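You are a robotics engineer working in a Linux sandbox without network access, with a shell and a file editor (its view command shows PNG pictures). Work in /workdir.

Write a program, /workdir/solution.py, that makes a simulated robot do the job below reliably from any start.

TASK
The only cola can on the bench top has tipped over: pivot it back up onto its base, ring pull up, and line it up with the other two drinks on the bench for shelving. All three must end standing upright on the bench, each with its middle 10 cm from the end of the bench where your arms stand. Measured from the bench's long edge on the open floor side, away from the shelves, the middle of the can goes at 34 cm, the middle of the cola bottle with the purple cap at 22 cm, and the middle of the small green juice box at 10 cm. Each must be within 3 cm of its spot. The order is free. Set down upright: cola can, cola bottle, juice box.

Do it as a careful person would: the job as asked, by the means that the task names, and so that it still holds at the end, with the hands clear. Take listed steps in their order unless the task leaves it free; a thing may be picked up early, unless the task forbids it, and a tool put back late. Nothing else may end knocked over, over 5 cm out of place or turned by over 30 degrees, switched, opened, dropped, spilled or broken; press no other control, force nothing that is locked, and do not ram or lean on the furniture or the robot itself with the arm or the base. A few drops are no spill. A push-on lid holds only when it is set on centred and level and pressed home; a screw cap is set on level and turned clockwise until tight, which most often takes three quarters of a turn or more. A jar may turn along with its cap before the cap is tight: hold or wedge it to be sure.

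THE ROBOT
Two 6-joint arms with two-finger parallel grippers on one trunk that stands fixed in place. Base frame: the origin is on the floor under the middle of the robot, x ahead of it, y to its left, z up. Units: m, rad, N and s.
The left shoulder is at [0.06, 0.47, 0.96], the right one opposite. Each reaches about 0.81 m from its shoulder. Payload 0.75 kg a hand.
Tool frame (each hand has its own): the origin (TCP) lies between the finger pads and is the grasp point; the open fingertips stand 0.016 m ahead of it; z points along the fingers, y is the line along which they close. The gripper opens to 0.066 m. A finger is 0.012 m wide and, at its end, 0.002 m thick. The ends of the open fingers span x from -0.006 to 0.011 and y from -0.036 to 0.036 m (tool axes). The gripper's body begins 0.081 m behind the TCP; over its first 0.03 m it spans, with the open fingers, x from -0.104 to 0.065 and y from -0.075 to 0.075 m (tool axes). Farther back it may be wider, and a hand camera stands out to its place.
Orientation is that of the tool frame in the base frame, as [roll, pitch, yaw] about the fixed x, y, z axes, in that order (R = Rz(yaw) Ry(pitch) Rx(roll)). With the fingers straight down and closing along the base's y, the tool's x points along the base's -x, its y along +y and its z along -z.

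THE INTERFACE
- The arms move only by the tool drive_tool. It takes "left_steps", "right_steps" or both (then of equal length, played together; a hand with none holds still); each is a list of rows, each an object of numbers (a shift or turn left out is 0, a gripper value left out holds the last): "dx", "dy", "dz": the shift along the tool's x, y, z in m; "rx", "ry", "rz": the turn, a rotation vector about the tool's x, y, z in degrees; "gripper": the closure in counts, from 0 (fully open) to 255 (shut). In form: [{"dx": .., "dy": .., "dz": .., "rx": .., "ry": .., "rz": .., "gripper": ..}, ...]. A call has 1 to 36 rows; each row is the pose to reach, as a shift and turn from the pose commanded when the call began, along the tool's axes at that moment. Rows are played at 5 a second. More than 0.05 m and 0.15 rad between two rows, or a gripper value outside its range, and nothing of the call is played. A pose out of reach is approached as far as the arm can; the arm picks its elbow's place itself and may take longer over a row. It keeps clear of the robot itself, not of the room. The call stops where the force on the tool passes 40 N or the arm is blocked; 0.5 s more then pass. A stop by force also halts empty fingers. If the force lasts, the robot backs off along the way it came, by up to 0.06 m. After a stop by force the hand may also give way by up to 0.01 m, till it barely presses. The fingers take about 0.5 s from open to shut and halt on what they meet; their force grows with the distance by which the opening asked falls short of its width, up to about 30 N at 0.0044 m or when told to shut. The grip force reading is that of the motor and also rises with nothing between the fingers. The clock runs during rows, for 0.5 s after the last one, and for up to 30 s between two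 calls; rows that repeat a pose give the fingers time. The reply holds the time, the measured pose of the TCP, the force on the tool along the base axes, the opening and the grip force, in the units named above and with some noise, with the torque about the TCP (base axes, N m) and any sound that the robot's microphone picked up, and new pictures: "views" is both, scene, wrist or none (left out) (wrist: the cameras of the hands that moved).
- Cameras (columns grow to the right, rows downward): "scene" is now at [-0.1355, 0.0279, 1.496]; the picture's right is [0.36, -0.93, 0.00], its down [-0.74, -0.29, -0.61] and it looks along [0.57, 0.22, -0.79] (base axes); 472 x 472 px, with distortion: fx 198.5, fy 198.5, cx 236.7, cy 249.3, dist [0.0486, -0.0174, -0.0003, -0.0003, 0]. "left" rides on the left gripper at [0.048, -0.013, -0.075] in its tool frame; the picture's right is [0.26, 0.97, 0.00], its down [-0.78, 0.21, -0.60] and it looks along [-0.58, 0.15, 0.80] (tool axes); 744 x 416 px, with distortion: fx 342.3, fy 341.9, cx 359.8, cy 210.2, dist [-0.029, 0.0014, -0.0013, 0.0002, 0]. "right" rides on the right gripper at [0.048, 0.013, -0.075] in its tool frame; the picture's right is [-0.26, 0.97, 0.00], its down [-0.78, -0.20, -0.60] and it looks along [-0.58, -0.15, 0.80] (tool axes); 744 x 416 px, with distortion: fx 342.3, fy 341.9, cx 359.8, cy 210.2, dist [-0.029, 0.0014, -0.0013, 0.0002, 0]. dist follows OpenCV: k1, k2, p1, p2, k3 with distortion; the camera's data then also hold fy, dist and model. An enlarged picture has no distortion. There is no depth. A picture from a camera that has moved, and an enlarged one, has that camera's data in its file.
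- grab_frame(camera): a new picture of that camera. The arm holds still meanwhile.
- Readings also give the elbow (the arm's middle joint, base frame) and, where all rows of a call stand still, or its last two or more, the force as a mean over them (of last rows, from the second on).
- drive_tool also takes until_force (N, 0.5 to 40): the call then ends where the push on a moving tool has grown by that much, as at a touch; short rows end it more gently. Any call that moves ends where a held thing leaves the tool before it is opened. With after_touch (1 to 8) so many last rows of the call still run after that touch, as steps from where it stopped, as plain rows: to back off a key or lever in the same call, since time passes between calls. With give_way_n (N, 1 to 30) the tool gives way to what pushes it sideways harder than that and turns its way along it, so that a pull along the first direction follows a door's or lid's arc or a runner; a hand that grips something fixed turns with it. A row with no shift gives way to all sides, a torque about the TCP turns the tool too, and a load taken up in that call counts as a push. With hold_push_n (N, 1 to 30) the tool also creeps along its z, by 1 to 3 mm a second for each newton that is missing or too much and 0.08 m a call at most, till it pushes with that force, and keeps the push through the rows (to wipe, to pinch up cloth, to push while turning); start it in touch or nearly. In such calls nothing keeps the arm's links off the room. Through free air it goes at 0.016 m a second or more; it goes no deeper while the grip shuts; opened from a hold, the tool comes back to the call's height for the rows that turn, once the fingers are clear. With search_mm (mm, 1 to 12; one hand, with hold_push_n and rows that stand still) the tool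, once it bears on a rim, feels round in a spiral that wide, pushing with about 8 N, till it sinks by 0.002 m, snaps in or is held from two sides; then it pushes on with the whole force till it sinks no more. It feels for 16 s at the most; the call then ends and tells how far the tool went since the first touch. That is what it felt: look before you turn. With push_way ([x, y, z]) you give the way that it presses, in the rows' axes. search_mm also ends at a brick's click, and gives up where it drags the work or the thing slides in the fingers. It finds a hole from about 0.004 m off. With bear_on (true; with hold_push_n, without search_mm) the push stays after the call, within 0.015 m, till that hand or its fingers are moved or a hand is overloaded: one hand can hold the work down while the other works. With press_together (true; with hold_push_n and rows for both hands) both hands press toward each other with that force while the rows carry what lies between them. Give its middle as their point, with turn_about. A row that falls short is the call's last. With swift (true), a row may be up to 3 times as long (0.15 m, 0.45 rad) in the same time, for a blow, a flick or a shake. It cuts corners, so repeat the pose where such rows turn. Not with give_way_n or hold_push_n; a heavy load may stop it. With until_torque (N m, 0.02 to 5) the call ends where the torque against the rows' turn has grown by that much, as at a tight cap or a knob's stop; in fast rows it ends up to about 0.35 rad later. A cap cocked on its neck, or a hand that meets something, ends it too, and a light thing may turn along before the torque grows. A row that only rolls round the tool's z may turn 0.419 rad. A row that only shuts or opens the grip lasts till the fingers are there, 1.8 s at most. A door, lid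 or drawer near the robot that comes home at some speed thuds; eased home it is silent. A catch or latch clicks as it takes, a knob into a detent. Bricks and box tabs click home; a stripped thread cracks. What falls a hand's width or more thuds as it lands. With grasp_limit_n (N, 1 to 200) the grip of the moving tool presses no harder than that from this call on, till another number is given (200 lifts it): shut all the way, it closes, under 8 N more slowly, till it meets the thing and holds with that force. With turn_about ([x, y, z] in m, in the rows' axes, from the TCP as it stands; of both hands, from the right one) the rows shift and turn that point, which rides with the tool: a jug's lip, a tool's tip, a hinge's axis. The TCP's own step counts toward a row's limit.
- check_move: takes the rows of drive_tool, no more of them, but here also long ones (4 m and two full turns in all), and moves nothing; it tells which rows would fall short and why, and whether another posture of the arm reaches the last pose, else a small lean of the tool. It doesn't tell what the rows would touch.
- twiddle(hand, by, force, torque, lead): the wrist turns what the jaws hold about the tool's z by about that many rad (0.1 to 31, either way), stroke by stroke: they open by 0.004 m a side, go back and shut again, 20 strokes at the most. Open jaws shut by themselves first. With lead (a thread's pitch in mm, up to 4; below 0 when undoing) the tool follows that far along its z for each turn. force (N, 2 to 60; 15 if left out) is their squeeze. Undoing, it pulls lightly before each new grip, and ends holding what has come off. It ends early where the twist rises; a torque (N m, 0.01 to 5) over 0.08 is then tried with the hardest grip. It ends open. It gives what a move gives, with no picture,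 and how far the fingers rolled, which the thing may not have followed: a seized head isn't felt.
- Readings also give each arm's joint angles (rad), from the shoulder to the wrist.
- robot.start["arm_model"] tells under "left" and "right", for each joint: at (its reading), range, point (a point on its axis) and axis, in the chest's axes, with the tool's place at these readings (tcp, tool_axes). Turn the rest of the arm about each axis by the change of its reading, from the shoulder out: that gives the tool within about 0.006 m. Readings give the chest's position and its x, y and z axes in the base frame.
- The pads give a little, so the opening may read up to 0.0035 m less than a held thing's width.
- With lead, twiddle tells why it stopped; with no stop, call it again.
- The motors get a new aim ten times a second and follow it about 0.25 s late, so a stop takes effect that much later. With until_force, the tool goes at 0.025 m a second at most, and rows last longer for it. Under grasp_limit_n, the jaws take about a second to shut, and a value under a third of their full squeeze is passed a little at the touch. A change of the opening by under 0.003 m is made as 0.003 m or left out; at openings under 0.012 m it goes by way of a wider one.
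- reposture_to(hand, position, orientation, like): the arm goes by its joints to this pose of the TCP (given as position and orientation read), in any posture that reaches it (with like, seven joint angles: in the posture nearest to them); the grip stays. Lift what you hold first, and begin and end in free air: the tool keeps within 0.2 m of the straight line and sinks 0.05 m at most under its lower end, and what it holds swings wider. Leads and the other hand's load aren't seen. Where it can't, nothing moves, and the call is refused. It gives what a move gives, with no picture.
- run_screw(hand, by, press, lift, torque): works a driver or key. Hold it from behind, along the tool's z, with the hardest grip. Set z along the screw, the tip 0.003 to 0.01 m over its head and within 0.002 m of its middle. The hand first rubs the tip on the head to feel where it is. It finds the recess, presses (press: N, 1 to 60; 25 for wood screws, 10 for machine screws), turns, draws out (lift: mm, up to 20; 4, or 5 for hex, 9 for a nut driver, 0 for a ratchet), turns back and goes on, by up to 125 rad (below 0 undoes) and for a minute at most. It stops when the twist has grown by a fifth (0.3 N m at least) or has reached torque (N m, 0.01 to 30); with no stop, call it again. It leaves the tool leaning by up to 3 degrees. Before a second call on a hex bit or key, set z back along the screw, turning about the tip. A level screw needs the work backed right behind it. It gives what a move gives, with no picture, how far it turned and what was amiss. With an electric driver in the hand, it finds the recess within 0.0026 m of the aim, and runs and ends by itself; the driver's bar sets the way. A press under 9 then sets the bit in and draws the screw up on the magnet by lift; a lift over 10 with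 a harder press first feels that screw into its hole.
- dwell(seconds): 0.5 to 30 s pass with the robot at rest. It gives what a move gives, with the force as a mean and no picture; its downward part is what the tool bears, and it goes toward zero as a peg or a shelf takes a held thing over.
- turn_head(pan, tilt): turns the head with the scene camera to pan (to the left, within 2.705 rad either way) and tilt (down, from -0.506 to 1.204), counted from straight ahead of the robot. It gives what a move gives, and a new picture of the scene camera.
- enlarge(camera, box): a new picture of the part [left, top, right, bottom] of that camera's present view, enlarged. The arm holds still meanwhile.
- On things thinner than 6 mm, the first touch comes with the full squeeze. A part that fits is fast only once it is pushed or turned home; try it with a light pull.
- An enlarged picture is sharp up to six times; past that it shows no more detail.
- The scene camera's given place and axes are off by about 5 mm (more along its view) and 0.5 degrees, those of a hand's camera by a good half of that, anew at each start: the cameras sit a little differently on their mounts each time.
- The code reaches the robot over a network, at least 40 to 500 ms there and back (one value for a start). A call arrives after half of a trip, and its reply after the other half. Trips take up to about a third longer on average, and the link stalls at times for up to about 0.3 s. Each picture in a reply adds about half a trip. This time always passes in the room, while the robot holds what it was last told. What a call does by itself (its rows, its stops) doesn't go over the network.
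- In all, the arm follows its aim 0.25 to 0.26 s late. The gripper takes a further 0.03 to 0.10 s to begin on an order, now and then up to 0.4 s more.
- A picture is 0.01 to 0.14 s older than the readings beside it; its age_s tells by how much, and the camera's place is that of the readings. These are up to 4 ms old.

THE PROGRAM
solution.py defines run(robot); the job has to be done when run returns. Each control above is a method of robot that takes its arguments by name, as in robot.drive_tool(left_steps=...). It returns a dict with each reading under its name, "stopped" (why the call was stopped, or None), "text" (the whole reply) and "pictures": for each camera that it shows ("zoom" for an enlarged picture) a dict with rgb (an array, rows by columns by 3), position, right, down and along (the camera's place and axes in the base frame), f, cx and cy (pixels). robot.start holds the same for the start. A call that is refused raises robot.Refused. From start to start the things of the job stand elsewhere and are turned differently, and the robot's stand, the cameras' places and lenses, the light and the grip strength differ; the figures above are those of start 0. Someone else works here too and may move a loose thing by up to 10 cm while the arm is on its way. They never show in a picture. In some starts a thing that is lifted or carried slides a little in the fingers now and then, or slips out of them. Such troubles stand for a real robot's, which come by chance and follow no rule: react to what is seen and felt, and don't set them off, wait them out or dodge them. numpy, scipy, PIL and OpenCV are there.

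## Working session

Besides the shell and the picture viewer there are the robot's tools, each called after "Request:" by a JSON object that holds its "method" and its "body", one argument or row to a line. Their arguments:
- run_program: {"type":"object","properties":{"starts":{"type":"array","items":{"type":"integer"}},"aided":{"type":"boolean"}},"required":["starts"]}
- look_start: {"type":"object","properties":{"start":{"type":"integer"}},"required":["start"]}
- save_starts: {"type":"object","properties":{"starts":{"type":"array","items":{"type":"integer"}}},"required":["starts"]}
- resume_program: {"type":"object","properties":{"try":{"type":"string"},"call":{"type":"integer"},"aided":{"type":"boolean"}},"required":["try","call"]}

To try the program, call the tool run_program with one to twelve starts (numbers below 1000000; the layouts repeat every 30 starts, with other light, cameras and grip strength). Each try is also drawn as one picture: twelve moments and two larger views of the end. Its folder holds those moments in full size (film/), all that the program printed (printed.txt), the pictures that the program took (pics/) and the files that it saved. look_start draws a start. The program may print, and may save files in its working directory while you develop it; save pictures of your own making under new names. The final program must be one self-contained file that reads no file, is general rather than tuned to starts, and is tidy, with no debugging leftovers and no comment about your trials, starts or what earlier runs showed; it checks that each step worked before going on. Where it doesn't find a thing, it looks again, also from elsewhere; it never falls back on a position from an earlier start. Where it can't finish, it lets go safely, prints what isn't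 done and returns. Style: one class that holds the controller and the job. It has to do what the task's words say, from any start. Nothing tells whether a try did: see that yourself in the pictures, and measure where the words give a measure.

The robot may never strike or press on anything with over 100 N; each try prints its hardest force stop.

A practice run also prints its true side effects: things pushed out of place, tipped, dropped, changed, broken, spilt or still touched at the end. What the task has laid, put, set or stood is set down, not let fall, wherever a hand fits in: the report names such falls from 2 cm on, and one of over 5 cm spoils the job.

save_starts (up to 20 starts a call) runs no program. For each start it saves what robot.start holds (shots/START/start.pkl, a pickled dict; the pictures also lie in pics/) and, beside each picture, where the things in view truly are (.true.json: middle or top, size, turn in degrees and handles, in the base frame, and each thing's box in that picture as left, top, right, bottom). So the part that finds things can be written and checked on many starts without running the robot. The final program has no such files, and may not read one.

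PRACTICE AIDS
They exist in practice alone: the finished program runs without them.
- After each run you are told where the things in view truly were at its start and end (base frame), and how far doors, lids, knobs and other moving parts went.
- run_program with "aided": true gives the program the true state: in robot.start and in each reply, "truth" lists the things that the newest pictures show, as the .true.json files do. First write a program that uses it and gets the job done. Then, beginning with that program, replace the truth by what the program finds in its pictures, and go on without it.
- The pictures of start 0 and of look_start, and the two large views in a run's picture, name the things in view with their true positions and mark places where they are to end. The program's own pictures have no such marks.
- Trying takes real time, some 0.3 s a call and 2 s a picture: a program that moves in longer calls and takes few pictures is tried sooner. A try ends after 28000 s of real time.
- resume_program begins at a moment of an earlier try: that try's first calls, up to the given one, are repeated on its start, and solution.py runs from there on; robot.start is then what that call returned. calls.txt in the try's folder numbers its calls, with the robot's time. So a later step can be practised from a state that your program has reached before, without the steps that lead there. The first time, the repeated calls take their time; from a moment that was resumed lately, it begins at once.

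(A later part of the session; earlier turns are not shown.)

```bash
cd /workdir; grep -v "unmoved\|find\|bench" runs/018_start6/out.txt | sed -n 1,200p | cut -c1-170
```

```text
1 3.4 drive left [ 330.5  380.8 1118.8] miss [ 0.5  0.8 -1.2] [-0.3  0.2  0.1] F [-8.2, 1.6, -11.6] 66.10 el 1.82 rows 14
2 7.6 drive right [ 329.9 -252.1 1121. ] miss [-0.1 -2.1  1. ] [ 0.7  0.2 -0.1] F [8.8, 9.0, 6.1] 66.10 el 1.64 rows 17
7 8.8 PLAN cola can left heading -0.78 lean 0.00 [ 2.3 -2.3  8.4] [ 98.3 -97.4  80.5]
8 13.4 drive left [ 341.2  422.7 1119.3] miss [-0.5 -2.2 -0.7] [-0.2  0.2  0. ] F [8.3, -2.0, 9.0] 66.10 el 2.03 rows 8
10 17.4 drive left [342.8 426.5 933.8] miss [1.1 1.6 0.8] [ 0.  -0.3 -0.2] F [-3.5, 0.9, 2.3] 66.10 el 2.17 rows 16
12 17.4 near left [ 3.3  5.2 -5.5] [ 1.6  0.4 -4.6] tool [-29.2   3.8 106.4] mount [ 2.4  0.3 -4.4] 0.87 fit 0.77 0.74
13 19.6 drive left [358.7 417.  867.9] miss [ 0.1 -1.1  0.4] [ 0.  -0.   0.2] F [3.2, 1.1, 7.0] 66.10 el 2.22 rows 6
15 19.6 near left [-1.7 -3.8  4.1] [ 0.6  0.3 -0.5] tool [-13.3  -3.1  36.3] mount [ 2.4  0.3 -4.4] 0.87 fit 0.72 0.76
16 21.2 drive left [357.8 415.9 843.8] miss [0.8 1.5 2.2] [0.  0.1 0.1] F [2.8, -0.2, 7.3] 66.10 el 2.24 rows 3
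17 22.1 drive left [356.2 413.2 840.2] miss [-0.8 -1.2 -1.4] [-0.1 -0.1 -0.1] F [3.5, 0.2, 5.6] 66.10 el 2.25 rows 1
19 22.1 near left [-0.9 -2.1  0.2] [ 0.4  0.5 -0.1] tool [-13.1  -0.7   8.4] mount [ 2.2  0.8 -5.2] 0.88 fit 0.67 0.75
20 23.5 drive left [363.8 403.3 842.7] miss [0.  0.2 0.8] [ 0. -0.  0.] F [-12.2, 2.8, 0.1] 66.10 el 2.22 rows 2
22 23.5 near left [1.  0.7 0.5] [-0.2 -0.6 -0.1] tool [-0.7  1.1 10.4] mount [ 2.2  0.8 -5.2] 0.88 fit 0.72 0.74
23 25.6 grip left 255 [363.9 402.8 842.6] 55.90 15.70 None
25 25.6 held left seat [-0.7 -0.1 11. ] lean [-37.4  43.3] 87.89 merits [65.2 64.  53.1 44.1 42.8] fit 0.76 0.74
      TRUE cola can [416. 345. 850.] yaw 48.0 tilt 61
26 29.4 drive left [384.  382.3 887.1] miss [-1.   0.4 -0.9] [-0.1 -0.4 -0.1] F [-7.1, 2.2, -8.1] 55.90 el 2.07 rows 12
26 29.4 pivot
      TRUE cola can [439. 324. 862.] yaw 51.0 tilt 33
28 32.5 drive left [421.1 348.6 918.7] miss [0.7 1.8 0.2] [ 0.3  0.1 -0.1] F [-15.1, 5.6, 0.0] 55.90 el 1.83 rows 12
28 32.5 pivot
      TRUE cola can [439. 323. 862.] yaw 51.0 tilt 33
      TRUE cola can [461. 299. 859.] yaw 52.0 tilt 4
30 35.6 drive left [463.4 303.8 923.8] miss [ 1.2 -1.6  0.7] [-0.3 -0.2 -0.1] F [-14.4, 6.6, -1.3] 55.90 el 1.58 rows 12
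30 35.6 pivot
      TRUE cola can [461. 299. 859.] yaw 51.0 tilt 3
32 35.6 held left seat [ 1.4 -0.2  9.8] lean [-6.9  4. ] 8.01 merits [48.9 48.5 42.1 17.5 28.1] fit 0.56 0.76
      TRUE cola can [468. 295. 860.] yaw 51.0 tilt 7
33 37.5 drive left [475.6 294.5 924.5] miss [-1.4 -1.5  1.4] [-0.2  0.1 -0. ] F [-16.2, 6.9, 0.9] 55.90 el 1.51 rows 2
33 37.5 pivot
      TRUE cola can [468. 294. 860.] yaw 51.0 tilt 7
35 38.6 drive left [476.8 292.8 924.5] miss [ 1.2 -1.7  4. ] [-0.4 -0.4  0.1] F [9.4, -4.0, 19.0] 55.90 el 1.51 rows 2
36 39.6 drive left [476.1 293.  924.4] miss [ 0.5 -1.5  3.9] [-0.3 -0.5 -0.1] F [5.6, -4.9, 20.5] 55.90 el 1.51 rows 2
      TRUE cola can [467. 295. 860.] yaw 51.0 tilt 6
37 40.6 drive left [475.4 294.6 924.1] miss [-0.2  0.1  3.7] [-0.2 -0.5 -0.2] F [6.0, -5.2, 23.6] 55.90 el 1.52 rows 2
38 41.4 drive left [474.5 295.5 923.9] miss [-0.9  0.9 -3.1] [ 0.4  0.4 -0. ] F [-17.0, 4.9, 5.9] 55.90 el 1.51 rows 1
39 41.4 held left seat [ 1.4 -0.1 13. ] lean [ 3.2 -3.5] 4.74 merits [45.  37.4 55.5 13.7 40.3] fit 0.67 0.68
      TRUE cola can [465. 298. 858.] yaw 53.0 tilt 0
40 43.2 grip left 0 [474.8 297.4 918.6] 66.10 0.90 None
42 44.8 drive left [472.9 300.3 948.9] miss [-1.9  2.9 -4.7] [0.1 0.3 0.3] F [-1.8, 0.1, -9.4] 65.70 el 1.46 rows 4
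43 48.6 drive left [ 331.5  379.2 1119. ] miss [ 1.5 -0.8 -1. ] [-0.1 -0.1 -0.3] F [10.6, -4.7, 6.6] 65.70 el 1.82 rows 16
48 49.7 PLAN cola can left heading -0.52 lean 0.30 [-73.8 -78.3   0. ] [-73.8 -78.3   0. ]
49 53.4 drive left [ 410.4  330.7 1120.2] miss [-1.4  1.1  0.2] [0.3 0.4 0.2] F [-9.5, 4.3, -6.7] 65.70 el 1.80 rows 5
51 56.6 drive left [412.7 328.8 983.8] miss [ 0.9 -0.8  1.3] [ 0.1 -0.5 -0.5] F [2.5, 0.6, 6.0] 65.70 el 1.96 rows 12
53 56.6 near left [ 2.3  0.2 -6. ] [ 3.8 -1.1 -0.3] tool [-34.    1.7  93.4] mount [ 2.2  0.8 -5.2] 0.88 fit 0.66 0.83
54 58.6 drive left [434.  318.4 935.7] miss [-1.5  1.6 -0.8] [-0.2  0.7  0.3] F [-4.7, 3.4, 2.7] 65.70 el 1.97 rows 5
56 58.6 near left [-1.2 -3.7  2.5] [-0.  -0.   0.2] tool [-28.2  -5.4  37.6] mount [ 2.2  0.8 -5.2] 0.88 fit 0.66 0.84
57 60.2 drive left [463.1 297.3 936.2] miss [ 2.7 -1.   1.2] [ 0.1 -0.2  0.1] F [-12.6, 6.7, -3.4] 65.70 el 1.84 rows 3
58 61.0 drive left [460.3 297.8 932.2] miss [-0.1 -0.5 -2.8] [0.2 0.1 0.2] F [11.0, -6.1, 2.2] 65.70 el 1.85 rows 1
59 61.8 drive left [458.8 297.3 936.3] miss [-1.6 -1.   1.3] [-0.3 -0.2  0.2] F [4.3, -4.1, -5.8] 65.70 el 1.85 rows 1
61 61.8 near left [0.8 1.7 1.5] [-0.1 -0.  -1.1] tool [ 2.8  2.5 27.9] mount [ 2.2  0.8 -5.2] 0.88 fit 0.69 0.83
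62 63.2 drive left [465.5 297.9 918. ] miss [-0.   0.4 -2.5] [-0.   0.4 -0.4] F [-13.8, 4.6, 0.1] 65.70 el 1.85 rows 2
63 64.0 drive left [466.3 297.4 918.2] miss [ 0.8 -0.1 -2.3] [0.5 0.  0.2] F [4.3, -0.7, -2.6] 65.70 el 1.85 rows 1
64 64.9 drive left [466.5 297.2 925.4] miss [ 1.  -0.3  4.9] [-0.5 -0.5 -0.3] F [15.3, -6.5, -0.7] 65.70 el 1.85 rows 1
65 65.7 drive left [465.9 298.7 922.8] miss [0.4 1.2 2.3] [-0.1 -0.3  0.1] F [2.5, 0.6, 5.1] 65.70 el 1.85 rows 1
66 66.5 drive left [464.2 297.4 918. ] miss [-1.3 -0.1 -2.5] [0.2 0.3 0.1] F [-3.8, 2.2, 1.2] 65.70 el 1.85 rows 1
68 66.5 near left [-0.6 -1.1  0.4] [ 0.1 -0.  -0.6] tool [ 1.5 -0.3  8.5] mount [ 2.2  0.8 -5.2] 0.88 fit 0.71 0.83
69 68.1 grip left 255 [464.2 297.  918.4] 61.20 15.30 None
71 68.1 held left seat [ 1.2 -0.2  8.7] lean [-1.1 -3.8] 3.98 merits [68.5 59.7 65.4 22.9 49.4] fit 0.75 0.83
      TRUE cola can [465. 297. 866.] yaw 51.0 tilt 0
72 70.4 drive left [463.2 296.7 932.9] miss [-1.  -0.3  1.5] [-0.   0.2 -0.1] F [0.1, 0.4, -14.4] 55.90 el 1.83 rows 2
73 70.4 held left seat [ 2.9 -0.1 14.6] lean [-0.6  0.2] 0.58 merits [66.3 60.1 57.9 29.1 47.1] fit 0.73 0.82
73 70.4 ABORT the cola can has slid in the left hand
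74 70.4 held left seat [ 2.9 -0.2 14.6] lean [-0.6  0.2] 0.65 merits [66.  58.6 58.  22.9 46.8] fit 0.73 0.82
      TRUE cola can [465. 298. 859.] yaw 51.0 tilt 1
75 72.8 drive left [463.3 296.8 925.8] miss [0.1 0.1 1.3] [-0.  -0.3 -0. ] F [2.4, -1.1, 3.5] 55.90 el 1.85 rows 3
      TRUE cola can [466. 297. 858.] yaw 51.0 tilt 0
76 73.8 drive left [464.6 296.5 924.2] miss [ 1.4 -0.2  2.4] [-0.1 -0.5 -0.1] F [-1.4, 2.3, 8.8] 55.90 el 1.85 rows 2
77 74.8 drive left [465.  296.6 923.1] miss [ 1.8 -0.1  2.9] [-0.2 -0.5  0.1] F [-3.2, 1.6, 12.5] 56.20 el 1.85 rows 2
78 75.8 drive left [465.5 296.6 922.9] miss [ 2.3 -0.1  3.8] [-0.2 -0.6  0.1] F [4.5, -0.9, 19.3] 56.20 el 1.85 rows 2
79 76.7 drive left [464.7 296.7 922.9] miss [-0.8  0.1 -2.3] [ 0.2  0.2 -0.1] F [-3.0, 3.5, 5.4] 56.20 el 1.85 rows 1
80 76.7 held left seat [ 2.5 -0.3 13.1] lean [-0.3  0.1] 0.32 merits [67.9 59.1 60.1 21.  48.7] fit 0.75 0.83
81 78.5 grip left 0 [463.5 295.3 920.6] 66.10 0.00 None
83 80.0 drive left [461.1 295.7 949.7] miss [-2.4  0.4 -5.9] [0.2 1.1 0.3] F [-1.0, 1.5, -8.8] 66.10 el 1.79 rows 4
83 80.0 TROUBLE the cola can has slid in the left hand
84 83.0 drive left [ 330.   380.5 1117.7] miss [ 0.   0.5 -2.3] [-0.2 -0.5 -0.1] F [10.2, -4.2, 6.4] 66.10 el 1.83 rows 12
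89 84.1 PLAN juice box right heading 1.27 lean 0.50 [-73.5  22.1   0. ] [-73.5  22.1   0. ]
90 88.8 drive right [ 430.8 -140.2 1120. ] miss [ 0.1 -0.1  0. ] [-0.2 -0.2 -0. ] F [-12.9, -7.1, -8.2] 66.10 el 1.30 rows 10
92 92.6 drive right [ 435.2 -133.3  944.5] miss [-1.   1.9 -0.4] [-0.   0.6  0.2] F [2.1, 1.4, 5.7] 66.10 el 1.64 rows 15
94 92.6 near right [ 8.9 -7.   6.3] [ 4.2  4.9 -8.6] tool [-54.6 -13.1  95.7] mount [ 4.4 -2.1  2.1] 0.82 fit 0.83 0.88
95 94.6 drive right [ 450.3 -100.7  903. ] miss [ 0.9  0.3 -0.2] [ 0.  -0.5  0.4] F [-11.3, -9.1, 0.9] 66.10 el 1.55 rows 5
97 94.6 near right [ 0.1 -2.2 -0.3] [-0.1  0.  -0.1] tool [-41.7  -1.9  41.9] mount [ 4.4 -2.1  2.1] 0.82 fit 0.80 0.87
98 96.7 drive right [474.2 -50.7 888.5] miss [-1.3 -1.5 -2.3] [-0.1  0.1 -0.2] F [-13.6, -12.0, -0.4] 66.10 el 1.28 rows 5
100 96.7 near right [-6.3  2.4 -1.7] [-0.7  0.6  0.6] tool [1.8 6.3 4.7] mount [ 3.6 -2.4  1.5] 0.82 fit 0.59 0.77
101 97.9 drive right [469.6 -46.5 888.7] miss [ 0.4  0.3 -0.5] [-0.2  0.3 -0.1] F [2.4, 1.3, 1.6] 66.10 el 1.27 rows 1
103 97.9 near right [-1.1 -1.  -1.3] [-1.1  0.9  0.5] tool [5.  0.7 4. ] mount [ 3.6 -2.4  1.5] 0.82 fit 0.53 0.81
      TRUE juice box [463. -42. 859.] yaw 72.0 tilt 0
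104 101.5 grip right 255 [467.9 -46.7 887. ] 35.70 9.60 None
      TRUE juice box [464. -42. 859.] yaw 72.0 tilt 0
      TRUE juice box [464. -41. 859.] yaw 72.0 tilt 0
106 101.5 held right seat [ 1.2 -0.7  2.2] lean [ 3.6 -4.9] 6.06 merits [42.8 50.4 43.3 24.  28.1] fit 0.61 0.67
      TRUE juice box [465. -42. 876.] yaw 72.0 tilt 1
107 103.3 drive right [469.3 -46.4 903.8] miss [1.4 0.3 3.8] [ 0.1 -0.6  0.2] F [1.0, 1.0, -10.7] 35.70 el 1.26 rows 2
108 103.3 held right seat [ 2.4 -0.7  1.9] lean [-0.5  0. ] 0.50 merits [43.6 50.  43.8 26.1 26.6] fit 0.61 0.67
      TRUE juice box [441. -37. 871.] yaw 73.0 tilt 0
109 105.1 drive right [445.6 -41.8 898.4] miss [ 2.2 -2.5 -1.6] [-0.  -0.1  0.1] F [16.8, 14.8, -5.6] 35.70 el 1.35 rows 3
110 105.1 held right seat [ 1.9 -1.1  2.1] lean [0.  0.1] 0.10 merits [46.3 50.3 42.7 27.1 28.3] fit 0.61 0.67
      TRUE juice box [413. -26. 873.] yaw 73.0 tilt 1
111 106.9 drive right [417.8 -31.  900.5] miss [-1.1  0.9  0.5] [ 0.1 -0.1 -0.1] F [14.7, 13.6, -5.1] 35.70 el 1.42 rows 3
      TRUE juice box [413. -26. 874.] yaw 72.0 tilt 1
112 106.9 held right seat [ 1.8 -0.7  1.9] lean [ 0.1 -0. ] 0.08 merits [43.7 49.9 42.5 27.  28.2] fit 0.61 0.67
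      TRUE juice box [389. -20. 873.] yaw 73.0 tilt 1
113 108.7 drive right [393.3 -25.2 900.2] miss [-1.1 -0.6  0.2] [0. 0. 0.] F [14.2, 14.4, -5.4] 35.70 el 1.48 rows 3
114 108.7 held right seat [ 2.1 -0.9  2.5] lean [0.3 0. ] 0.26 merits [44.  51.  43.3 26.8 26.2] fit 0.62 0.67
115 108.7 held right seat [ 2.3 -0.9  2.5] lean [0.3 0.1] 0.28 merits [43.4 51.  42.6 27.  28.7] fit 0.62 0.67
      TRUE juice box [387. -20. 859.] yaw 73.0 tilt 0
116 111.5 drive right [392.2 -24.7 886. ] miss [-1.1  0.5 -1.8] [-0.3  0.5 -0.1] F [-0.5, -2.2, 2.9] 35.70 el 1.49 rows 4
      TRUE juice box [388. -18. 859.] yaw 73.0 tilt 0
117 112.5 drive right [393.3 -23.1 885.6] miss [0.  2.1 3.6] [0.2 0.  0.2] F [1.0, 3.6, 8.8] 35.70 el 1.49 rows 2
118 113.5 drive right [393.9 -23.4 883.3] miss [0.6 1.8 1.7] [ 0.6 -0.3 -0.1] F [5.7, 8.1, 9.6] 36.10 el 1.50 rows 2
      TRUE juice box [388. -19. 859.] yaw 73.0 tilt 1
119 114.5 drive right [393.4 -24.3 882.8] miss [0.1 0.9 3.5] [ 0.3 -0.2 -0. ] F [2.0, 5.6, 7.0] 36.10 el 1.51 rows 2
120 115.5 drive right [393.4 -24.3 882.8] miss [0.1 0.9 4. ] [ 0.3 -0.2 -0. ] F [-0.3, 4.4, 10.7] 36.10 el 1.51 rows 2
      TRUE juice box [388. -19. 859.] yaw 73.0 tilt 0
121 116.5 drive right [393.3 -24.6 879.8] miss [0.  0.6 1. ] [ 0.2 -0.3  0.1] F [-1.1, 2.6, 10.6] 36.10 el 1.51 rows 2
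122 117.5 drive right [393.6 -25.3 876. ] miss [ 0.3 -0.1  0.2] [0.  0.  0.1] F [-1.1, 1.6, 12.3] 36.10 el 1.51 rows 2
123 118.3 drive right [393.6 -25.4 875.4] miss [ 0.  -0.1 -0.6] [ 0.1 -0.  -0.1] F [2.0, 5.3, 12.7] 36.10 el 1.51 rows 1
124 118.3 held right seat [-3.9 -0.5 -6.7] lean [0.6 0.5] 0.77 merits [51.  50.1 48.3 33.8 35.4] fit 0.61 0.70
125 120.1 grip right 0 [395.2 -30.9 864. ] 66.10 0.00 None
127 121.7 drive right [396.2 -30.3 900.9] miss [1.  0.6 1.9] [0.1 0.2 0.3] F [-0.1, -0.1, -7.4] 66.10 el 1.47 rows 4
128 125.5 drive right [ 326.2 -251.  1119.3] miss [-3.8 -1.  -0.7] [0.3 0.1 0.1] F [8.8, 8.7, 6.2] 66.10 el 1.66 rows 16
133 126.6 PLAN cola bottle left heading -0.25 lean 1.20 [-235.1   -0.1    0. ] [-235.1   -0.1    0. ]
134 131.7 drive left [ 514.7  130.5 1118.8] miss [-2.2 -4.2 -1.2] [ 0.6  0.4 -0.2] F [-10.1, 11.6, -3.5] 66.10 el 1.59 rows 12
136 133.7 drive left [ 531.3  128.8 1052. ] miss [ 3.5  2.1 -0.3] [ 0.1 -0.5  0. ] F [0.1, -3.6, 4.9] 66.10 el 1.69 rows 6
138 133.7 near left [  0.6 -20.2   2.7] [ 3.4 -1.8  0.2] tool [ -7.8 -22.5 108.4] mount [ 2.2  0.8 -5.2] 0.88 fit 0.94 0.98
139 135.9 drive left [ 581.4   93.  1027. ] miss [-0.2  0.3 -2. ] [0.  0.4 0. ] F [-13.0, 12.6, -0.7] 66.10 el 1.40 rows 6
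141 135.9 near left [-3.4  2.2  1.3] [ 1.1  0.3 -1. ] tool [-11.1   1.   41.8] mount [ 2.2  0.8 -5.2] 0.88 fit 0.92 0.99
142 137.7 drive left [ 622.2   84.6 1025.9] miss [ 0.4  0.7 -0.4] [ 0.   0.2 -0. ] F [-15.4, 13.4, -0.2] 66.10 el 1.19 rows 4
144 137.7 near left [-1.   2.4 -1.5] [ 0.2  0.5 -1.2] tool [5.1 1.2 1.9] mount [ 2.2  0.8 -5.2] 0.88 fit 0.87 0.99
      TRUE cola bottle [626.  98. 913.] yaw -88.0 tilt 0
145 140.7 grip left 255 [ 623.9   84.5 1025.6] 28.10 15.00 None
147 140.7 held left seat [4.7 0.4 1. ] lean [-1.1 -4.4] 4.53 merits [87.  73.8 66.2 59.3 50.2] fit 0.96 0.82
      TRUE cola bottle [602.  97. 914.] yaw -88.0 tilt 3
148 143.2 drive left [ 595.6   84.8 1026.9] miss [-2.2  0.3  1.3] [-0.3  0.3  0.1] F [15.4, -12.0, -9.5] 28.10 el 1.31 rows 4
149 143.2 held left seat [5.8 0.1 0.5] lean [-0.6  0.6] 0.88 merits [83.5 79.1 58.6 65.6 46. ] fit 0.93 0.81
      TRUE cola bottle [579.  98. 914.] yaw -88.0 tilt 2
150 144.8 drive left [ 572.4   84.7 1027.1] miss [0.7 0.2 1.5] [-0.   0.   0.2] F [17.1, -16.1, -8.3] 27.70 el 1.41 rows 3
151 144.8 held left seat [ 5.7 -0.   0.2] lean [-1.   0.4] 1.10 merits [85.6 77.  59.6 65.9 36.6] fit 0.96 0.80
      TRUE cola bottle [575.  97. 925.] yaw -89.0 tilt 2
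152 146.1 drive left [ 569.    83.4 1037.7] miss [-2.7 -1.1 -0.9] [ 0.2  0.2 -0.2] F [0.8, 1.1, -15.3] 27.70 el 1.40 rows 1
      TRUE cola bottle [575.  96. 925.] yaw -89.0 tilt 2
153 146.1 held left seat [5.1 0.3 0.4] lean [-1.3  0.5] 1.39 merits [86.8 76.7 61.9 65.8 39.6] fit 0.97 0.81
      TRUE cola bottle [553.  96. 926.] yaw -88.0 tilt 2
154 147.8 drive left [ 547.6   83.3 1038.9] miss [ 2.1 -1.2  0.3] [-0.1 -0.1 -0.1] F [16.7, -16.7, -7.7] 27.70 el 1.48 rows 3
      TRUE cola bottle [553.  96. 925.] yaw -88.0 tilt 2
155 147.8 held left seat [5.5 0.5 0.2] lean [-1.8  0.5] 1.83 merits [86.  76.5 57.8 66.1 36.6] fit 0.96 0.80
      TRUE cola bottle [525.  99. 924.] yaw -88.0 tilt 2
156 149.4 drive left [ 519.1   85.9 1037.7] miss [-0.3  1.5 -0.9] [ 0.  -0.1  0.3] F [16.0, -16.9, -7.2] 27.70 el 1.58 rows 3
157 149.4 held left seat [5.5 0.5 0.5] lean [-2.   0.5] 2.04 merits [86.5 75.4 56.7 66.1 35.6] fit 0.96 0.80
      TRUE cola bottle [499.  98. 925.] yaw -89.0 tilt 2
158 151.1 drive left [ 493.5   84.3 1039.3] miss [ 0.2 -0.1  0.7] [ 0.3 -0.  -0.2] F [13.2, -16.8, -8.1] 27.70 el 1.65 rows 3
      TRUE cola bottle [498.  99. 925.] yaw -88.0 tilt 2
159 151.1 held left seat [ 5.7  0.6 -0. ] lean [-2.2  0.3] 2.18 merits [86.4 74.1 58.5 66.7 38.1] fit 0.97 0.80
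      TRUE cola bottle [470.  99. 923.] yaw -88.0 tilt 2
160 152.7 drive left [ 465.8   84.6 1037.4] miss [-1.4  0.2 -1.2] [-0.2  0.  -0. ] F [12.9, -17.2, -6.7] 27.70 el 1.72 rows 3
161 152.7 held left seat [5.4 0.2 0.3] lean [-2.3  0.3] 2.28 merits [86.3 74.4 62.8 66.5 37.2] fit 0.97 0.79
      TRUE cola bottle [446.  99. 923.] yaw -88.0 tilt 2
162 154.3 drive left [ 442.3   85.3 1038.1] miss [ 1.2  0.9 -0.5] [-0.2  0.1  0.2] F [11.4, -15.3, -9.0] 27.70 el 1.77 rows 3
163 154.3 held left seat [5.4 0.4 0.1] lean [-2.3  0.4] 2.28 merits [86.1 74.2 57.4 66.9 37.1] fit 0.97 0.79
      TRUE cola bottle [417. 100. 925.] yaw -88.0 tilt 2
164 156.1 drive left [ 413.6   85.3 1040.4] miss [-1.4  0.9  1.8] [-0.1 -0.1  0.2] F [9.9, -16.1, -7.5] 27.70 el 1.83 rows 3
165 156.1 held left seat [5.3 0.6 0.4] lean [-2.4  0.1] 2.43 merits [85.9 73.9 62.5 65.7 37.9] fit 0.96 0.79
      TRUE cola bottle [393.  99. 922.] yaw -88.0 tilt 2
166 157.8 drive left [ 389.5   84.  1036.8] miss [ 0.7 -0.4 -1.8] [ 0.  -0.1 -0.1] F [8.2, -16.5, -7.1] 27.70 el 1.88 rows 3
167 157.8 held left seat [4.9 0.6 0.4] lean [-2.5  0. ] 2.51 merits [86.1 73.8 63.5 65.8 39.2] fit 0.97 0.79
168 157.8 held left seat [5.2 0.5 0.2] lean [-2.4  0. ] 2.38 merits [86.  73.6 61.3 66.3 38.8] fit 0.97 0.79
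      TRUE cola bottle [394.  99. 914.] yaw -88.0 tilt 2
169 159.8 drive left [ 390.5   83.3 1029.1] miss [ 1.  -0.7  3.3] [ 0.3 -0.4 -0.2] F [-1.5, -0.5, 5.5] 27.70 el 1.89 rows 3
170 160.8 drive left [ 390.9   82.6 1028.7] miss [ 1.4 -1.4  3.6] [ 0.2 -1.1 -0.4] F [2.6, 0.0, 8.1] 27.70 el 1.89 rows 2
      TRUE cola bottle [394. 100. 914.] yaw -88.0 tilt 2
171 161.8 drive left [ 391.    84.2 1028.8] miss [1.5 0.2 4.1] [ 0.1 -0.5 -0.1] F [1.1, 2.0, 7.9] 27.70 el 1.89 rows 2
172 162.7 drive left [ 390.7   84.5 1028.7] miss [-0.3  0.3 -2.8] [0.2 0.6 0.1] F [0.2, 4.7, 0.1] 27.70 el 1.89 rows 1
173 162.7 held left seat [4.8 0.4 0.3] lean [-2.3 -0. ] 2.28 merits [85.8 73.7 61.9 66.1 39.2] fit 0.97 0.79
      TRUE cola bottle [394. 104. 913.] yaw -88.0 tilt 1
174 164.3 grip left 0 [ 389.    84.4 1027.1] 65.70 0.10 None
      TRUE cola bottle [399. 102. 913.] yaw -88.0 tilt 1
      TRUE cola bottle [395. 102. 913.] yaw -88.0 tilt 1
176 165.9 drive left [ 388.8   84.3 1057.5] miss [-0.2 -0.1 -4.6] [0.2 0.2 0. ] F [1.3, 1.4, -8.5] 65.70 el 1.83 rows 4
      TRUE cola bottle [396. 103. 913.] yaw -88.0 tilt 0
177 169.6 drive left [ 330.6  381.9 1120.1] miss [0.6 1.9 0.1] [-0.8 -0.2 -0.1] F [-6.4, 0.0, -9.8] 65.70 el 1.82 rows 15
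182 170.7 PLAN cola can left heading -0.96 lean 0.60 [-75.  -77.2   0. ] [-75.  -77.2   0. ]
183 175.3 drive left [ 430.2  352.8 1115.6] miss [ 1.5  2.1 -4.4] [0.3 0.5 0.3] F [-12.0, -0.4, -9.3] 65.70 el 1.69 rows 9
185 178.5 drive left [427.6 349.1 983. ] miss [-1.1 -1.6  0.9] [-0.1  0.1 -0.2] F [1.6, 0.3, 7.4] 65.70 el 2.07 rows 12
187 178.5 near left [ -4.3  -1.6 -12.7] [ 4.4 -0.5  0.5] tool [ -2.8  -2.2 104.6] mount [ 2.2  0.8 -5.2] 0.88 fit 0.76 0.89
188 180.5 drive left [437.  328.3 930.1] miss [-1.4 -0.1  0.7] [ 0.2 -0.1 -0. ] F [2.7, 1.4, 6.3] 65.70 el 2.15 rows 5
190 180.5 near left [-0.7 -5.   3.7] [ 0.  -0.1 -2.9] tool [-19.6  -3.2  47.1] mount [ 2.2  0.8 -5.2] 0.88 fit 0.81 0.91
191 182.1 drive left [455.5 299.2 927.2] miss [ 0.7  0.4 -1.9] [ 0.1  0.1 -0.1] F [-12.2, 4.9, 0.0] 65.70 el 2.06 rows 3
193 182.1 near left [0.8 2.3 2.8] [ 0.  -0.1 -1.4] tool [ 7.   0.6 22.4] mount [ 1.4  1.3 -4.5] 0.88 fit 0.74 0.90
194 183.4 drive left [459.3 296.2 916.9] miss [ 0.8 -0.8  1. ] [-0.1 -0.1 -0.1] F [3.9, 0.3, 6.1] 65.70 el 2.07 rows 1
196 183.4 near left [ 0.6 -1.2  1.2] [ 0.  -0.  -1.1] tool [ 3.3 -0.4 11. ] mount [ 2.5  0.8 -4.5] 0.89 fit 0.77 0.91
197 185.2 grip left 255 [459.4 295.4 916.4] 59.70 15.50 None
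199 185.2 held left seat [ 3.1 -0.1 10.7] lean [-0.9 -4.5] 4.61 merits [76.3 64.9 74.2 47.3 56. ] fit 0.80 0.91
      TRUE cola can [459. 293. 858.] yaw 47.0 tilt 0
200 188.5 ABORT the left arm stopped in row 2 (left hand): the held thing left the tool; the commanded pose is now the measured one
201 189.9 grip left 0 [459.4 295.4 937.1] 65.40 0.00 None
203 191.4 drive left [459.8 295.9 971.2] miss [ 0.4  0.5 -0.9] [0.2 0.2 0. ] F [-0.1, -0.2, -9.8] 65.40 el 1.98 rows 4
203 191.4 TROUBLE the left arm stopped in row 2 (left hand): the held thing left the tool; the commanded pose is now the measured one
204 195.2 drive left [ 329.2  379.9 1119.4] miss [-0.8 -0.1 -0.6] [-0.2 -0.2  0.2] F [11.0, -1.4, 7.2] 65.40 el 1.83 rows 15
209 196.2 PLAN cola can left heading -0.97 lean 0.60 [-67.8 -73.5   0. ] [-67.8 -73.5   0. ]
210 201.1 drive left [ 421.5  347.1 1120.7] miss [-0.4 -0.2  0.7] [ 0.  -0.1  0. ] F [-11.3, -2.3, -8.8] 65.40 el 1.70 rows 10
```

```bash
cd /workdir && grep "PLAN\|grip\|held\|ABORT" runs/018_start6/out.txt | sed -n '/^209/,$p' | cut -c1-150; echo; grep "PLAN\|grip\|held\|ABORT" runs/018_start13/out.txt | cut -c1-110 | sed 's/merits.*//'; echo; grep -v "unmoved\|find\|bench" runs/018_start11/out.txt | sed -n 12,50p | cut -c1-150
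```

```text
209 196.2 PLAN cola can left heading -0.97 lean 0.60 [-67.8 -73.5   0. ] [-67.8 -73.5   0. ]
226 212.6 grip left 255 [451.1 293.6 914. ] 61.90 16.10 None
228 212.6 held left seat [ 0.3 -0.4  9.8] lean [-1.  -4.3] 4.40 merits [76.7 68.3 72.3 49.1 56.2] fit 0.80 0.91
229 215.7 ABORT the left arm stopped in row 2 (left hand): the held thing left the tool; the commanded pose is now the measured one
230 217.1 grip left 0 [450.  296.7 932.9] 65.70 0.00 None
232 218.6 TROUBLE the left arm stopped in row 2 (left hand): the held thing left the tool; the commanded pose is now the measured one
238 223.5 PLAN cola can left heading -0.97 lean 0.60 [-67.1 -72.9   0. ] [-67.1 -72.9   0. ]
254 239.1 grip left 255 [452.5 293.  915.1] 60.80 15.60 None
256 239.1 held left seat [ 1.9 -0.   9.6] lean [-1.  -4.2] 4.31 merits [75.8 67.6 73.3 48.4 56.4] fit 0.80 0.91
257 241.7 ABORT the left arm stopped in row 2 (left hand): the held thing left the tool; the commanded pose is now the measured one
258 241.7 held left seat [13.9 -1.1 26.7] lean [ 0.  -0.1] 0.07 merits [66.7 60.9 60.3 25.7 46.9] fit 0.70 0.91
262 246.4 grip left 0 [451.9 293.1 926.9] 66.10 0.10 None
264 247.9 TROUBLE the left arm stopped in row 2 (left hand): the held thing left the tool; the commanded pose is now the measured one
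270 252.8 PLAN cola can left heading -0.97 lean 0.60 [-68.1 -74.    0. ] [-68.1 -74.    0. ]
285 268.3 grip left 255 [453.9 291.9 917.7] 58.10 15.90 None
287 268.3 held left seat [ 5.1  0.  10.8] lean [-1.1 -4.3] 4.43 merits [73.5 67.3 70.6 45.1 55.6] fit 0.77 0.91
289 270.5 held left seat [ 6.4 -0.2 13. ] lean [-0.1  0.2] 0.28 merits [73.5 67.2 69.2 43.2 56.7] fit 0.77 0.90
291 272.3 held left seat [ 6.5 -0.3 13.4] lean [0.1 0.2] 0.25 merits [72.4 66.2 69.1 42.9 57.1] fit 0.76 0.91
293 274.2 held left seat [ 6.5  0.1 13. ] lean [-0.3  0. ] 0.26 merits [72.4 66.9 69.1 42.1 56.5] fit 0.76 0.91
295 276.0 held left seat [ 6.3  0.1 13.2] lean [-0.4  0.4] 0.61 merits [72.7 67.9 67.8 43.  56. ] fit 0.76 0.91
297 277.8 held left seat [ 6.6 -0.1 13.2] lean [-0.1  0.5] 0.51 merits [72.1 65.6 67.5 42.  56.8] fit 0.76 0.91
298 277.8 held left seat [ 6.6 -0.1 13.2] lean [-0.1  0.5] 0.51 merits [72.3 65.8 68.2 42.6 56.5] fit 0.76 0.91
304 284.0 held left seat [ 6.8  0.1 12.3] lean [-0.6  1.1] 1.24 merits [72.1 66.9 66.2 43.  55.3] fit 0.76 0.90
305 285.8 grip left 0 [387.1 219.4 921.3] 66.10 0.00 None

7 8.5 PLAN cola can left heading -0.79 lean 0.00 [ 2.3 -2.3  8.4] [ 97.  -98.5  82.5]
22 23.1 grip left 255 [365.7 401.1 844.1] 55.70 15.50 None
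24 23.1 held left seat [-0.5  0.5 12.4] lean [-42.6  38.4] 89.99 
31 32.8 held left seat [ 2.4  0.5 13.6] lean [-4.3  3.5] 5.53 
36 37.1 held left seat [ 2.5  0.1 11.6] lean [-4.5  3.8] 5.85 
37 38.6 grip left 0 [462.4 303.5 923.9] 65.80 0.10 None
45 44.7 PLAN cola can left heading -0.55 lean 0.30 [-72.4 -75.7   0. ] [-72.4 -75.7   0. ]
60 57.5 grip left 255 [466.7 300.6 920.6] 60.30 15.50 None
62 57.5 held left seat [3.4 0.  9.3] lean [1.1 0.5] 1.19 
63 59.9 ABORT the left arm stopped in row 2 (left hand): the held thing left the tool; the commanded pose is n
64 59.9 held left seat [10.   2.2 28.3] lean [-0.1  0.1] 0.09 
68 64.4 grip left 0 [467.3 302.8 931.9] 65.80 0.00 None
70 66.0 TROUBLE the left arm stopped in row 2 (left hand): the held thing left the tool; the commanded pose is
76 70.0 PLAN juice box right heading 0.25 lean 0.50 [-102.1   75.7    0. ] [-102.1   75.7    0. ]
89 84.9 grip right 255 [503.  -93.1 885.9] 45.80 7.70 None
91 84.9 held right seat [5.5 0.  2.8] lean [-1.7  1.9] 2.51 
93 86.5 held right seat [12.8 -0.1 14. ] lean [0.4 0.3] 0.53 
93 86.5 ABORT the juice box has slid in the right hand
94 86.5 held right seat [14.  -0.1 16.1] lean [0.5 0.4] 0.62 
101 93.6 held right seat [ 7.2 -0.2  6.2] lean [ 0.4 -0.5] 0.63 
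102 95.3 grip right 0 [500.3 -96.3 877.8] 66.10 0.00 None
110 101.1 PLAN cola bottle left heading -0.75 lean 0.90 [-152.   -16.4    0. ] [-152.   -16.4    0. ]
123 114.7 grip left 255 [ 548.7  120.  1019.4] 29.00 15.30 None
125 114.7 held left seat [2.  0.9 2. ] lean [1.  0.1] 0.96 
129 117.8 held left seat [2.7 0.8 2.4] lean [ 0.5 -0.5] 0.68 
131 119.3 held left seat [3.2 0.8 2.4] lean [ 0.8 -0.6] 0.98 
133 120.9 held left seat [3.  0.9 2. ] lean [ 0.9 -0.6] 1.05 
135 122.9 held left seat [3.  1.3 1.7] lean [ 1.4 -0.4] 1.46 
137 124.4 held left seat [3.4 0.9 1.3] lean [ 1.6 -0.5] 1.70 
139 126.0 held left seat [3.3 0.7 1.5] lean [ 1.2 -0.5] 1.30 
141 127.5 held left seat [3.4 1.1 1.6] lean [1.8 0.3] 1.84 
142 127.5 held left seat [3.5 1.  1.8] lean [1.9 0.5] 1.96 
148 133.3 held left seat [ 2.6  1.3 -1.3] lean [2.3 0.2] 2.26 
149 135.6 grip left 0 [ 396.3  105.4 1018.3] 65.50 0.10 None
157 141.2 PLAN cola can left heading -0.99 lean 0.60 [-73.4 -76.7   0. ] [-73.4 -76.7   0. ]
172 154.9 grip left 255 [465.3 303.7 920.6] 60.90 16.10 None
174 154.9 held left seat [ 4.4 -0.   9.7] lean [1.7 0.2] 1.68 
176 156.9 held left seat [10.4  0.6 17.6] lean [ 0.1 -0. ] 0.10 
176 156.9 ABORT the cola can has slid in the left hand
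177 156.9 held left seat [10.4  0.7 17.5] lean [ 0.1 -0. ] 0.09 
182 161.7 held left seat [ 8.5  0.3 15.8] lean [0.1 0.2] 0.24 
183 163.2 grip left 0 [463.7 304.2 927. ] 65.80 0.00 None
191 169.4 PLAN juice box right heading 1.79 lean 0.50 [-102.    75.2    0. ] [-102.    75.2    0. ]
204 187.4 grip right 255 [496.8 -92.6 880.9] 36.20 7.90 None
206 187.4 held right seat [ 2.3 -0.9  3. ] lean [-0.6  1.5] 1.63 
208 189.1 held right seat [ 2.1 -0.4  2.7] lean [-0.   0.3] 0.27 
210 190.8 held right seat [ 2.  -0.8  2.9] lean [-0.1 -0.1] 0.19 
212 192.5 held right seat [ 2.4 -0.9  2.5] lean [-0.1  0.1] 0.15 
214 194.3 held right seat [ 2.2 -1.   3. ] lean [ 0.1 -0. ] 0.09 
216 196.5 held right seat [ 5.3 -1.1  7.1] lean [-0.6 -2.6] 2.69 
218 198.4 held right seat [5.3 0.  8. ] lean [-0.2 -1. ] 0.97 
219 198.4 held right seat [5.  0.2 7.5] lean [-0.3 -2.7] 2.76 
227 206.2 held right seat [-3.1 -0.9 -0.7] lean [-0.4 -1.6] 1.65 
228 207.8 grip right 0 [393.2 -21.3 865.9] 66.10 0.20 None
236 215.7 PLAN cola can left heading -0.99 lean 0.60 [-72.1 -75.9   0. ] [-72.1 -75.9   0. ]
251 229.4 grip left 255 [463.7 304.4 920.6] 60.60 15.70 None
253 229.4 held left seat [ 3.1  0.1 10.6] lean [1.9 0.3] 1.96 
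255 231.4 held left seat [ 9.5  0.1 19.1] lean [0.4 0.1] 0.45 
255 231.4 ABORT the cola can has slid in the left hand
256 231.4 held left seat [ 9.5  0.1 19.1] lean [0.4 0. ] 0.43 
264 239.0 held left seat [ 6.7  0.4 14.1] lean [0.  0.2] 0.20 
265 240.6 grip left 0 [460.1 307.2 919.6] 65.80 0.10 None
273 246.9 PLAN cola can left heading -0.99 lean 0.60 [-70.  -75.6   0. ] [-70.  -75.6   0. ]
288 260.5 grip left 255 [462.  304.2 920.3] 60.90 15.90 None
290 260.5 held left seat [ 3.1  0.2 10.3] lean [2.  0.3] 1.98 
291 262.6 ABORT the left arm stopped in row 2 (left hand): the held thing left the tool; the commanded pose is
292 262.6 held left seat [ 9.5  0.4 19.2] lean [-0.  -0.2] 0.17 
300 269.9 held left seat [ 6.6  0.1 13.6] lean [-0.1  0. ] 0.11 
301 271.4 grip left 0 [458.9 304.3 921.8] 65.80 0.00 None
303 272.8 TROUBLE the left arm stopped in row 2 (left hand): the held thing left the tool; the commanded pose 
309 277.6 PLAN cola can left heading -0.99 lean 0.60 [-68.8 -76.3   0. ] [-68.8 -76.3   0. ]
325 292.1 grip left 255 [462.5 302.3 921.8] 59.20 15.80 None
327 292.1 held left seat [ 6.1  0.  10.1] lean [2.1 0.3] 2.13 
329 294.2 held left seat [10.3  0.5 15.2] lean [-3.2 -1. ] 3.37 
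329 294.2 ABORT the cola can has slid in the left hand
330 294.2 held left seat [10.3  0.5 15.2] lean [-3.4 -1.1] 3.61 
338 301.8 held left seat [ 8.6  0.5 12.9] lean [-0.8 -0.1] 0.76 
339 303.5 grip left 0 [457.2 302.9 921.9] 66.10 0.20 None
347 309.7 PLAN cola can left heading -0.99 lean 0.60 [-65.2 -75.9   0. ] [-65.2 -75.9   0. ]
362 323.3 grip left 255 [459.7 302.3 921.6] 59.40 14.40 None
364 323.3 held left seat [5.3 0.6 8.8] lean [2.4 0.1] 2.43 
365 326.2 ABORT the left arm stopped in row 2 (left hand): the held thing left the tool; the commanded pose is
366 327.6 grip left 0 [458.6 301.6 940.3] 65.80 0.20 None
368 329.0 TROUBLE the left arm stopped in row 2 (left hand): the held thing left the tool; the commanded pose 
374 333.6 PLAN cola can left heading -1.00 lean 0.60 [-63.7 -75.    0. ] [-63.7 -75.    0. ]
389 347.4 grip left 255 [455.9 303.9 922.8] 58.00 15.50 None
391 347.4 held left seat [ 3.5  0.5 11.6] lean [2.2 0.1] 2.20 
393 349.4 held left seat [ 4.5  0.6 14.3] lean [-0.3  0.7] 0.79 
395 351.1 held left seat [ 4.7  0.7 14.1] lean [0.1 1.1] 1.06 
397 352.7 held left seat [ 4.8  0.6 14.1] lean [-0.3  1.2] 1.23 
399 354.3 held left seat [ 4.6  0.6 14.4] lean [-0.5  1.2] 1.25 
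401 355.9 held left seat [ 4.7  0.8 14.4] lean [-0.6  1. ] 1.16 
402 355.9 held left seat [ 4.7  0.8 14.4] lean [-0.7  1. ] 1.17 
407 360.7 held left seat [ 4.9  0.7 14.2] lean [-0.1  0.3] 0.31 
408 362.3 grip left 0 [393.4 229.5 925.5] 65.80 0.00 None

21 21.9 near left [ 0.6  0.1 -0.4] [-0.3 -0.  -0. ] tool [-1.4  0.6  9.7] mount [-3.2  1.3  2.8] 0.87 fit 0.77 0.76
22 23.7 grip left 255 [364.5 401.3 842.7] 55.60 16.40 None
24 23.7 held left seat [-1.6  0.6 10.3] lean [-39.5  41.5] 91.12 merits [70.2 69.9 55.4 43.7 48.2] fit 0.81 0.76
      TRUE cola can [419. 348. 850.] yaw 49.0 tilt 61
25 27.3 drive left [385.  380.4 887.2] miss [-0.3  0.3 -0.9] [ 0.1  0.1 -0.2] F [-4.9, 2.0, -8.9] 55.80 el 2.06 rows 12
25 27.3 pivot
      TRUE cola can [441. 324. 862.] yaw 52.0 tilt 33
27 30.4 drive left [420.4 344.5 919.6] miss [ 0.2 -0.   1. ] [ 0.2 -0.   0.4] F [-14.3, 6.1, -2.8] 55.80 el 1.83 rows 12
27 30.4 pivot
      TRUE cola can [465. 300. 858.] yaw 52.0 tilt 2
29 33.5 drive left [462.5 300.5 924.8] miss [ 1.  -2.   3.8] [-0.2 -0.8 -0.4] F [-13.3, 5.9, 3.1] 55.60 el 1.59 rows 12
29 33.5 pivot
31 33.5 held left seat [-0.   0.5 11.1] lean [-4.2  3.2] 5.27 merits [45.9 46.5 38.8 18.7 26.4] fit 0.55 0.70
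      TRUE cola can [466. 299. 858.] yaw 52.0 tilt 1
32 35.1 drive left [464.5 298.7 924.1] miss [ 2.  -1.8  3.3] [-0.4 -0.5  0. ] F [6.9, -2.9, 14.0] 55.60 el 1.59 rows 2
33 36.1 drive left [464.7 298.8 923.4] miss [ 2.2 -1.7  3.3] [-0.4 -0.8 -0.1] F [16.0, -8.4, 19.6] 55.80 el 1.59 rows 2
      TRUE cola can [465. 300. 858.] yaw 52.0 tilt 2
34 37.1 drive left [463.5 300.1 923.6] miss [ 1.  -0.4  4.2] [-0.1 -0.4  0. ] F [12.3, -8.4, 21.5] 55.80 el 1.60 rows 2
      TRUE cola can [464. 301. 859.] yaw 52.0 tilt 3
35 37.9 drive left [462.  301.7 924. ] miss [-1.5  1.6 -2.3] [ 0.3  0.5 -0. ] F [1.2, -2.8, 9.9] 55.80 el 1.59 rows 1
36 37.9 held left seat [0.5 0.1 9. ] lean [-7.3  5. ] 8.94 merits [47.7 38.5 41.8 15.1 31.6] fit 0.55 0.76
      TRUE cola can [470. 296. 859.] yaw 52.0 tilt 4
37 39.9 drive left [472.4 293.  924.4] miss [-4.   1.2  1. ] [ 0.3  0.7 -0.3] F [-17.7, 7.3, 13.4] 56.00 el 1.52 rows 4
37 39.9 pivot
      TRUE cola can [470. 296. 860.] yaw 52.0 tilt 5
39 41.0 drive left [473.8 291.5 924.7] miss [ 1.4 -1.5  4.9] [-0.3 -0.8  0.1] F [4.3, -2.0, 30.6] 56.00 el 1.52 rows 2
      TRUE cola can [470. 296. 859.] yaw 52.0 tilt 4
40 41.9 drive left [473.  292.8 924.2] miss [ 0.6 -0.2  4.4] [-0.4 -0.3 -0.1] F [-3.3, 0.1, 26.8] 56.00 el 1.52 rows 2
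41 42.9 drive left [473.  293.1 923.9] miss [0.6 0.1 4.1] [-0.3 -0.4  0.1] F [3.3, -1.8, 38.6] 56.00 el 1.52 rows 2
      TRUE cola can [470. 296. 859.] yaw 52.0 tilt 5
43 43.8 held left seat [-0.5  0.6 12. ] lean [ 3.8 -3. ] 4.81 merits [43.  34.3 50.2 15.3 38.4] fit 0.64 0.61
44 45.5 drive left [473.3 292.3 924.6] miss [ 0.1 -0.4  4. ] [-0.1 -0.2  0. ] F [9.6, -4.4, 17.4] 56.00 el 1.53 rows 2
45 46.4 drive left [473.2 292.3 924.6] miss [ 0.  -0.4  4. ] [-0.3 -0.6 -0.1] F [7.0, -4.0, 20.7] 56.00 el 1.54 rows 2
      TRUE cola can [470. 296. 859.] yaw 52.0 tilt 4
46 47.2 drive left [472.6 293.2 924.7] miss [-0.6  0.9 -1.9] [ 0.2  0.3 -0. ] F [-10.6, 4.1, 4.0] 56.00 el 1.54 rows 1
47 47.2 held left seat [-0.3  0.5 12.2] lean [ 3.3 -2.1] 3.91 merits [51.8 37.3 46.6 27.4 34.9] fit 0.65 0.63
      TRUE cola can [466. 299. 858.] yaw 52.0 tilt 0
48 49.6 grip left 0 [472.6 293.1 924.7] 66.00 0.00 None
50 51.1 drive left [473.1 294.  955.5] miss [ 0.5  0.9 -4.2] [ 0.3  0.4 -0.1] F [-0.2, 0.0, -9.7] 66.00 el 1.46 rows 4
```

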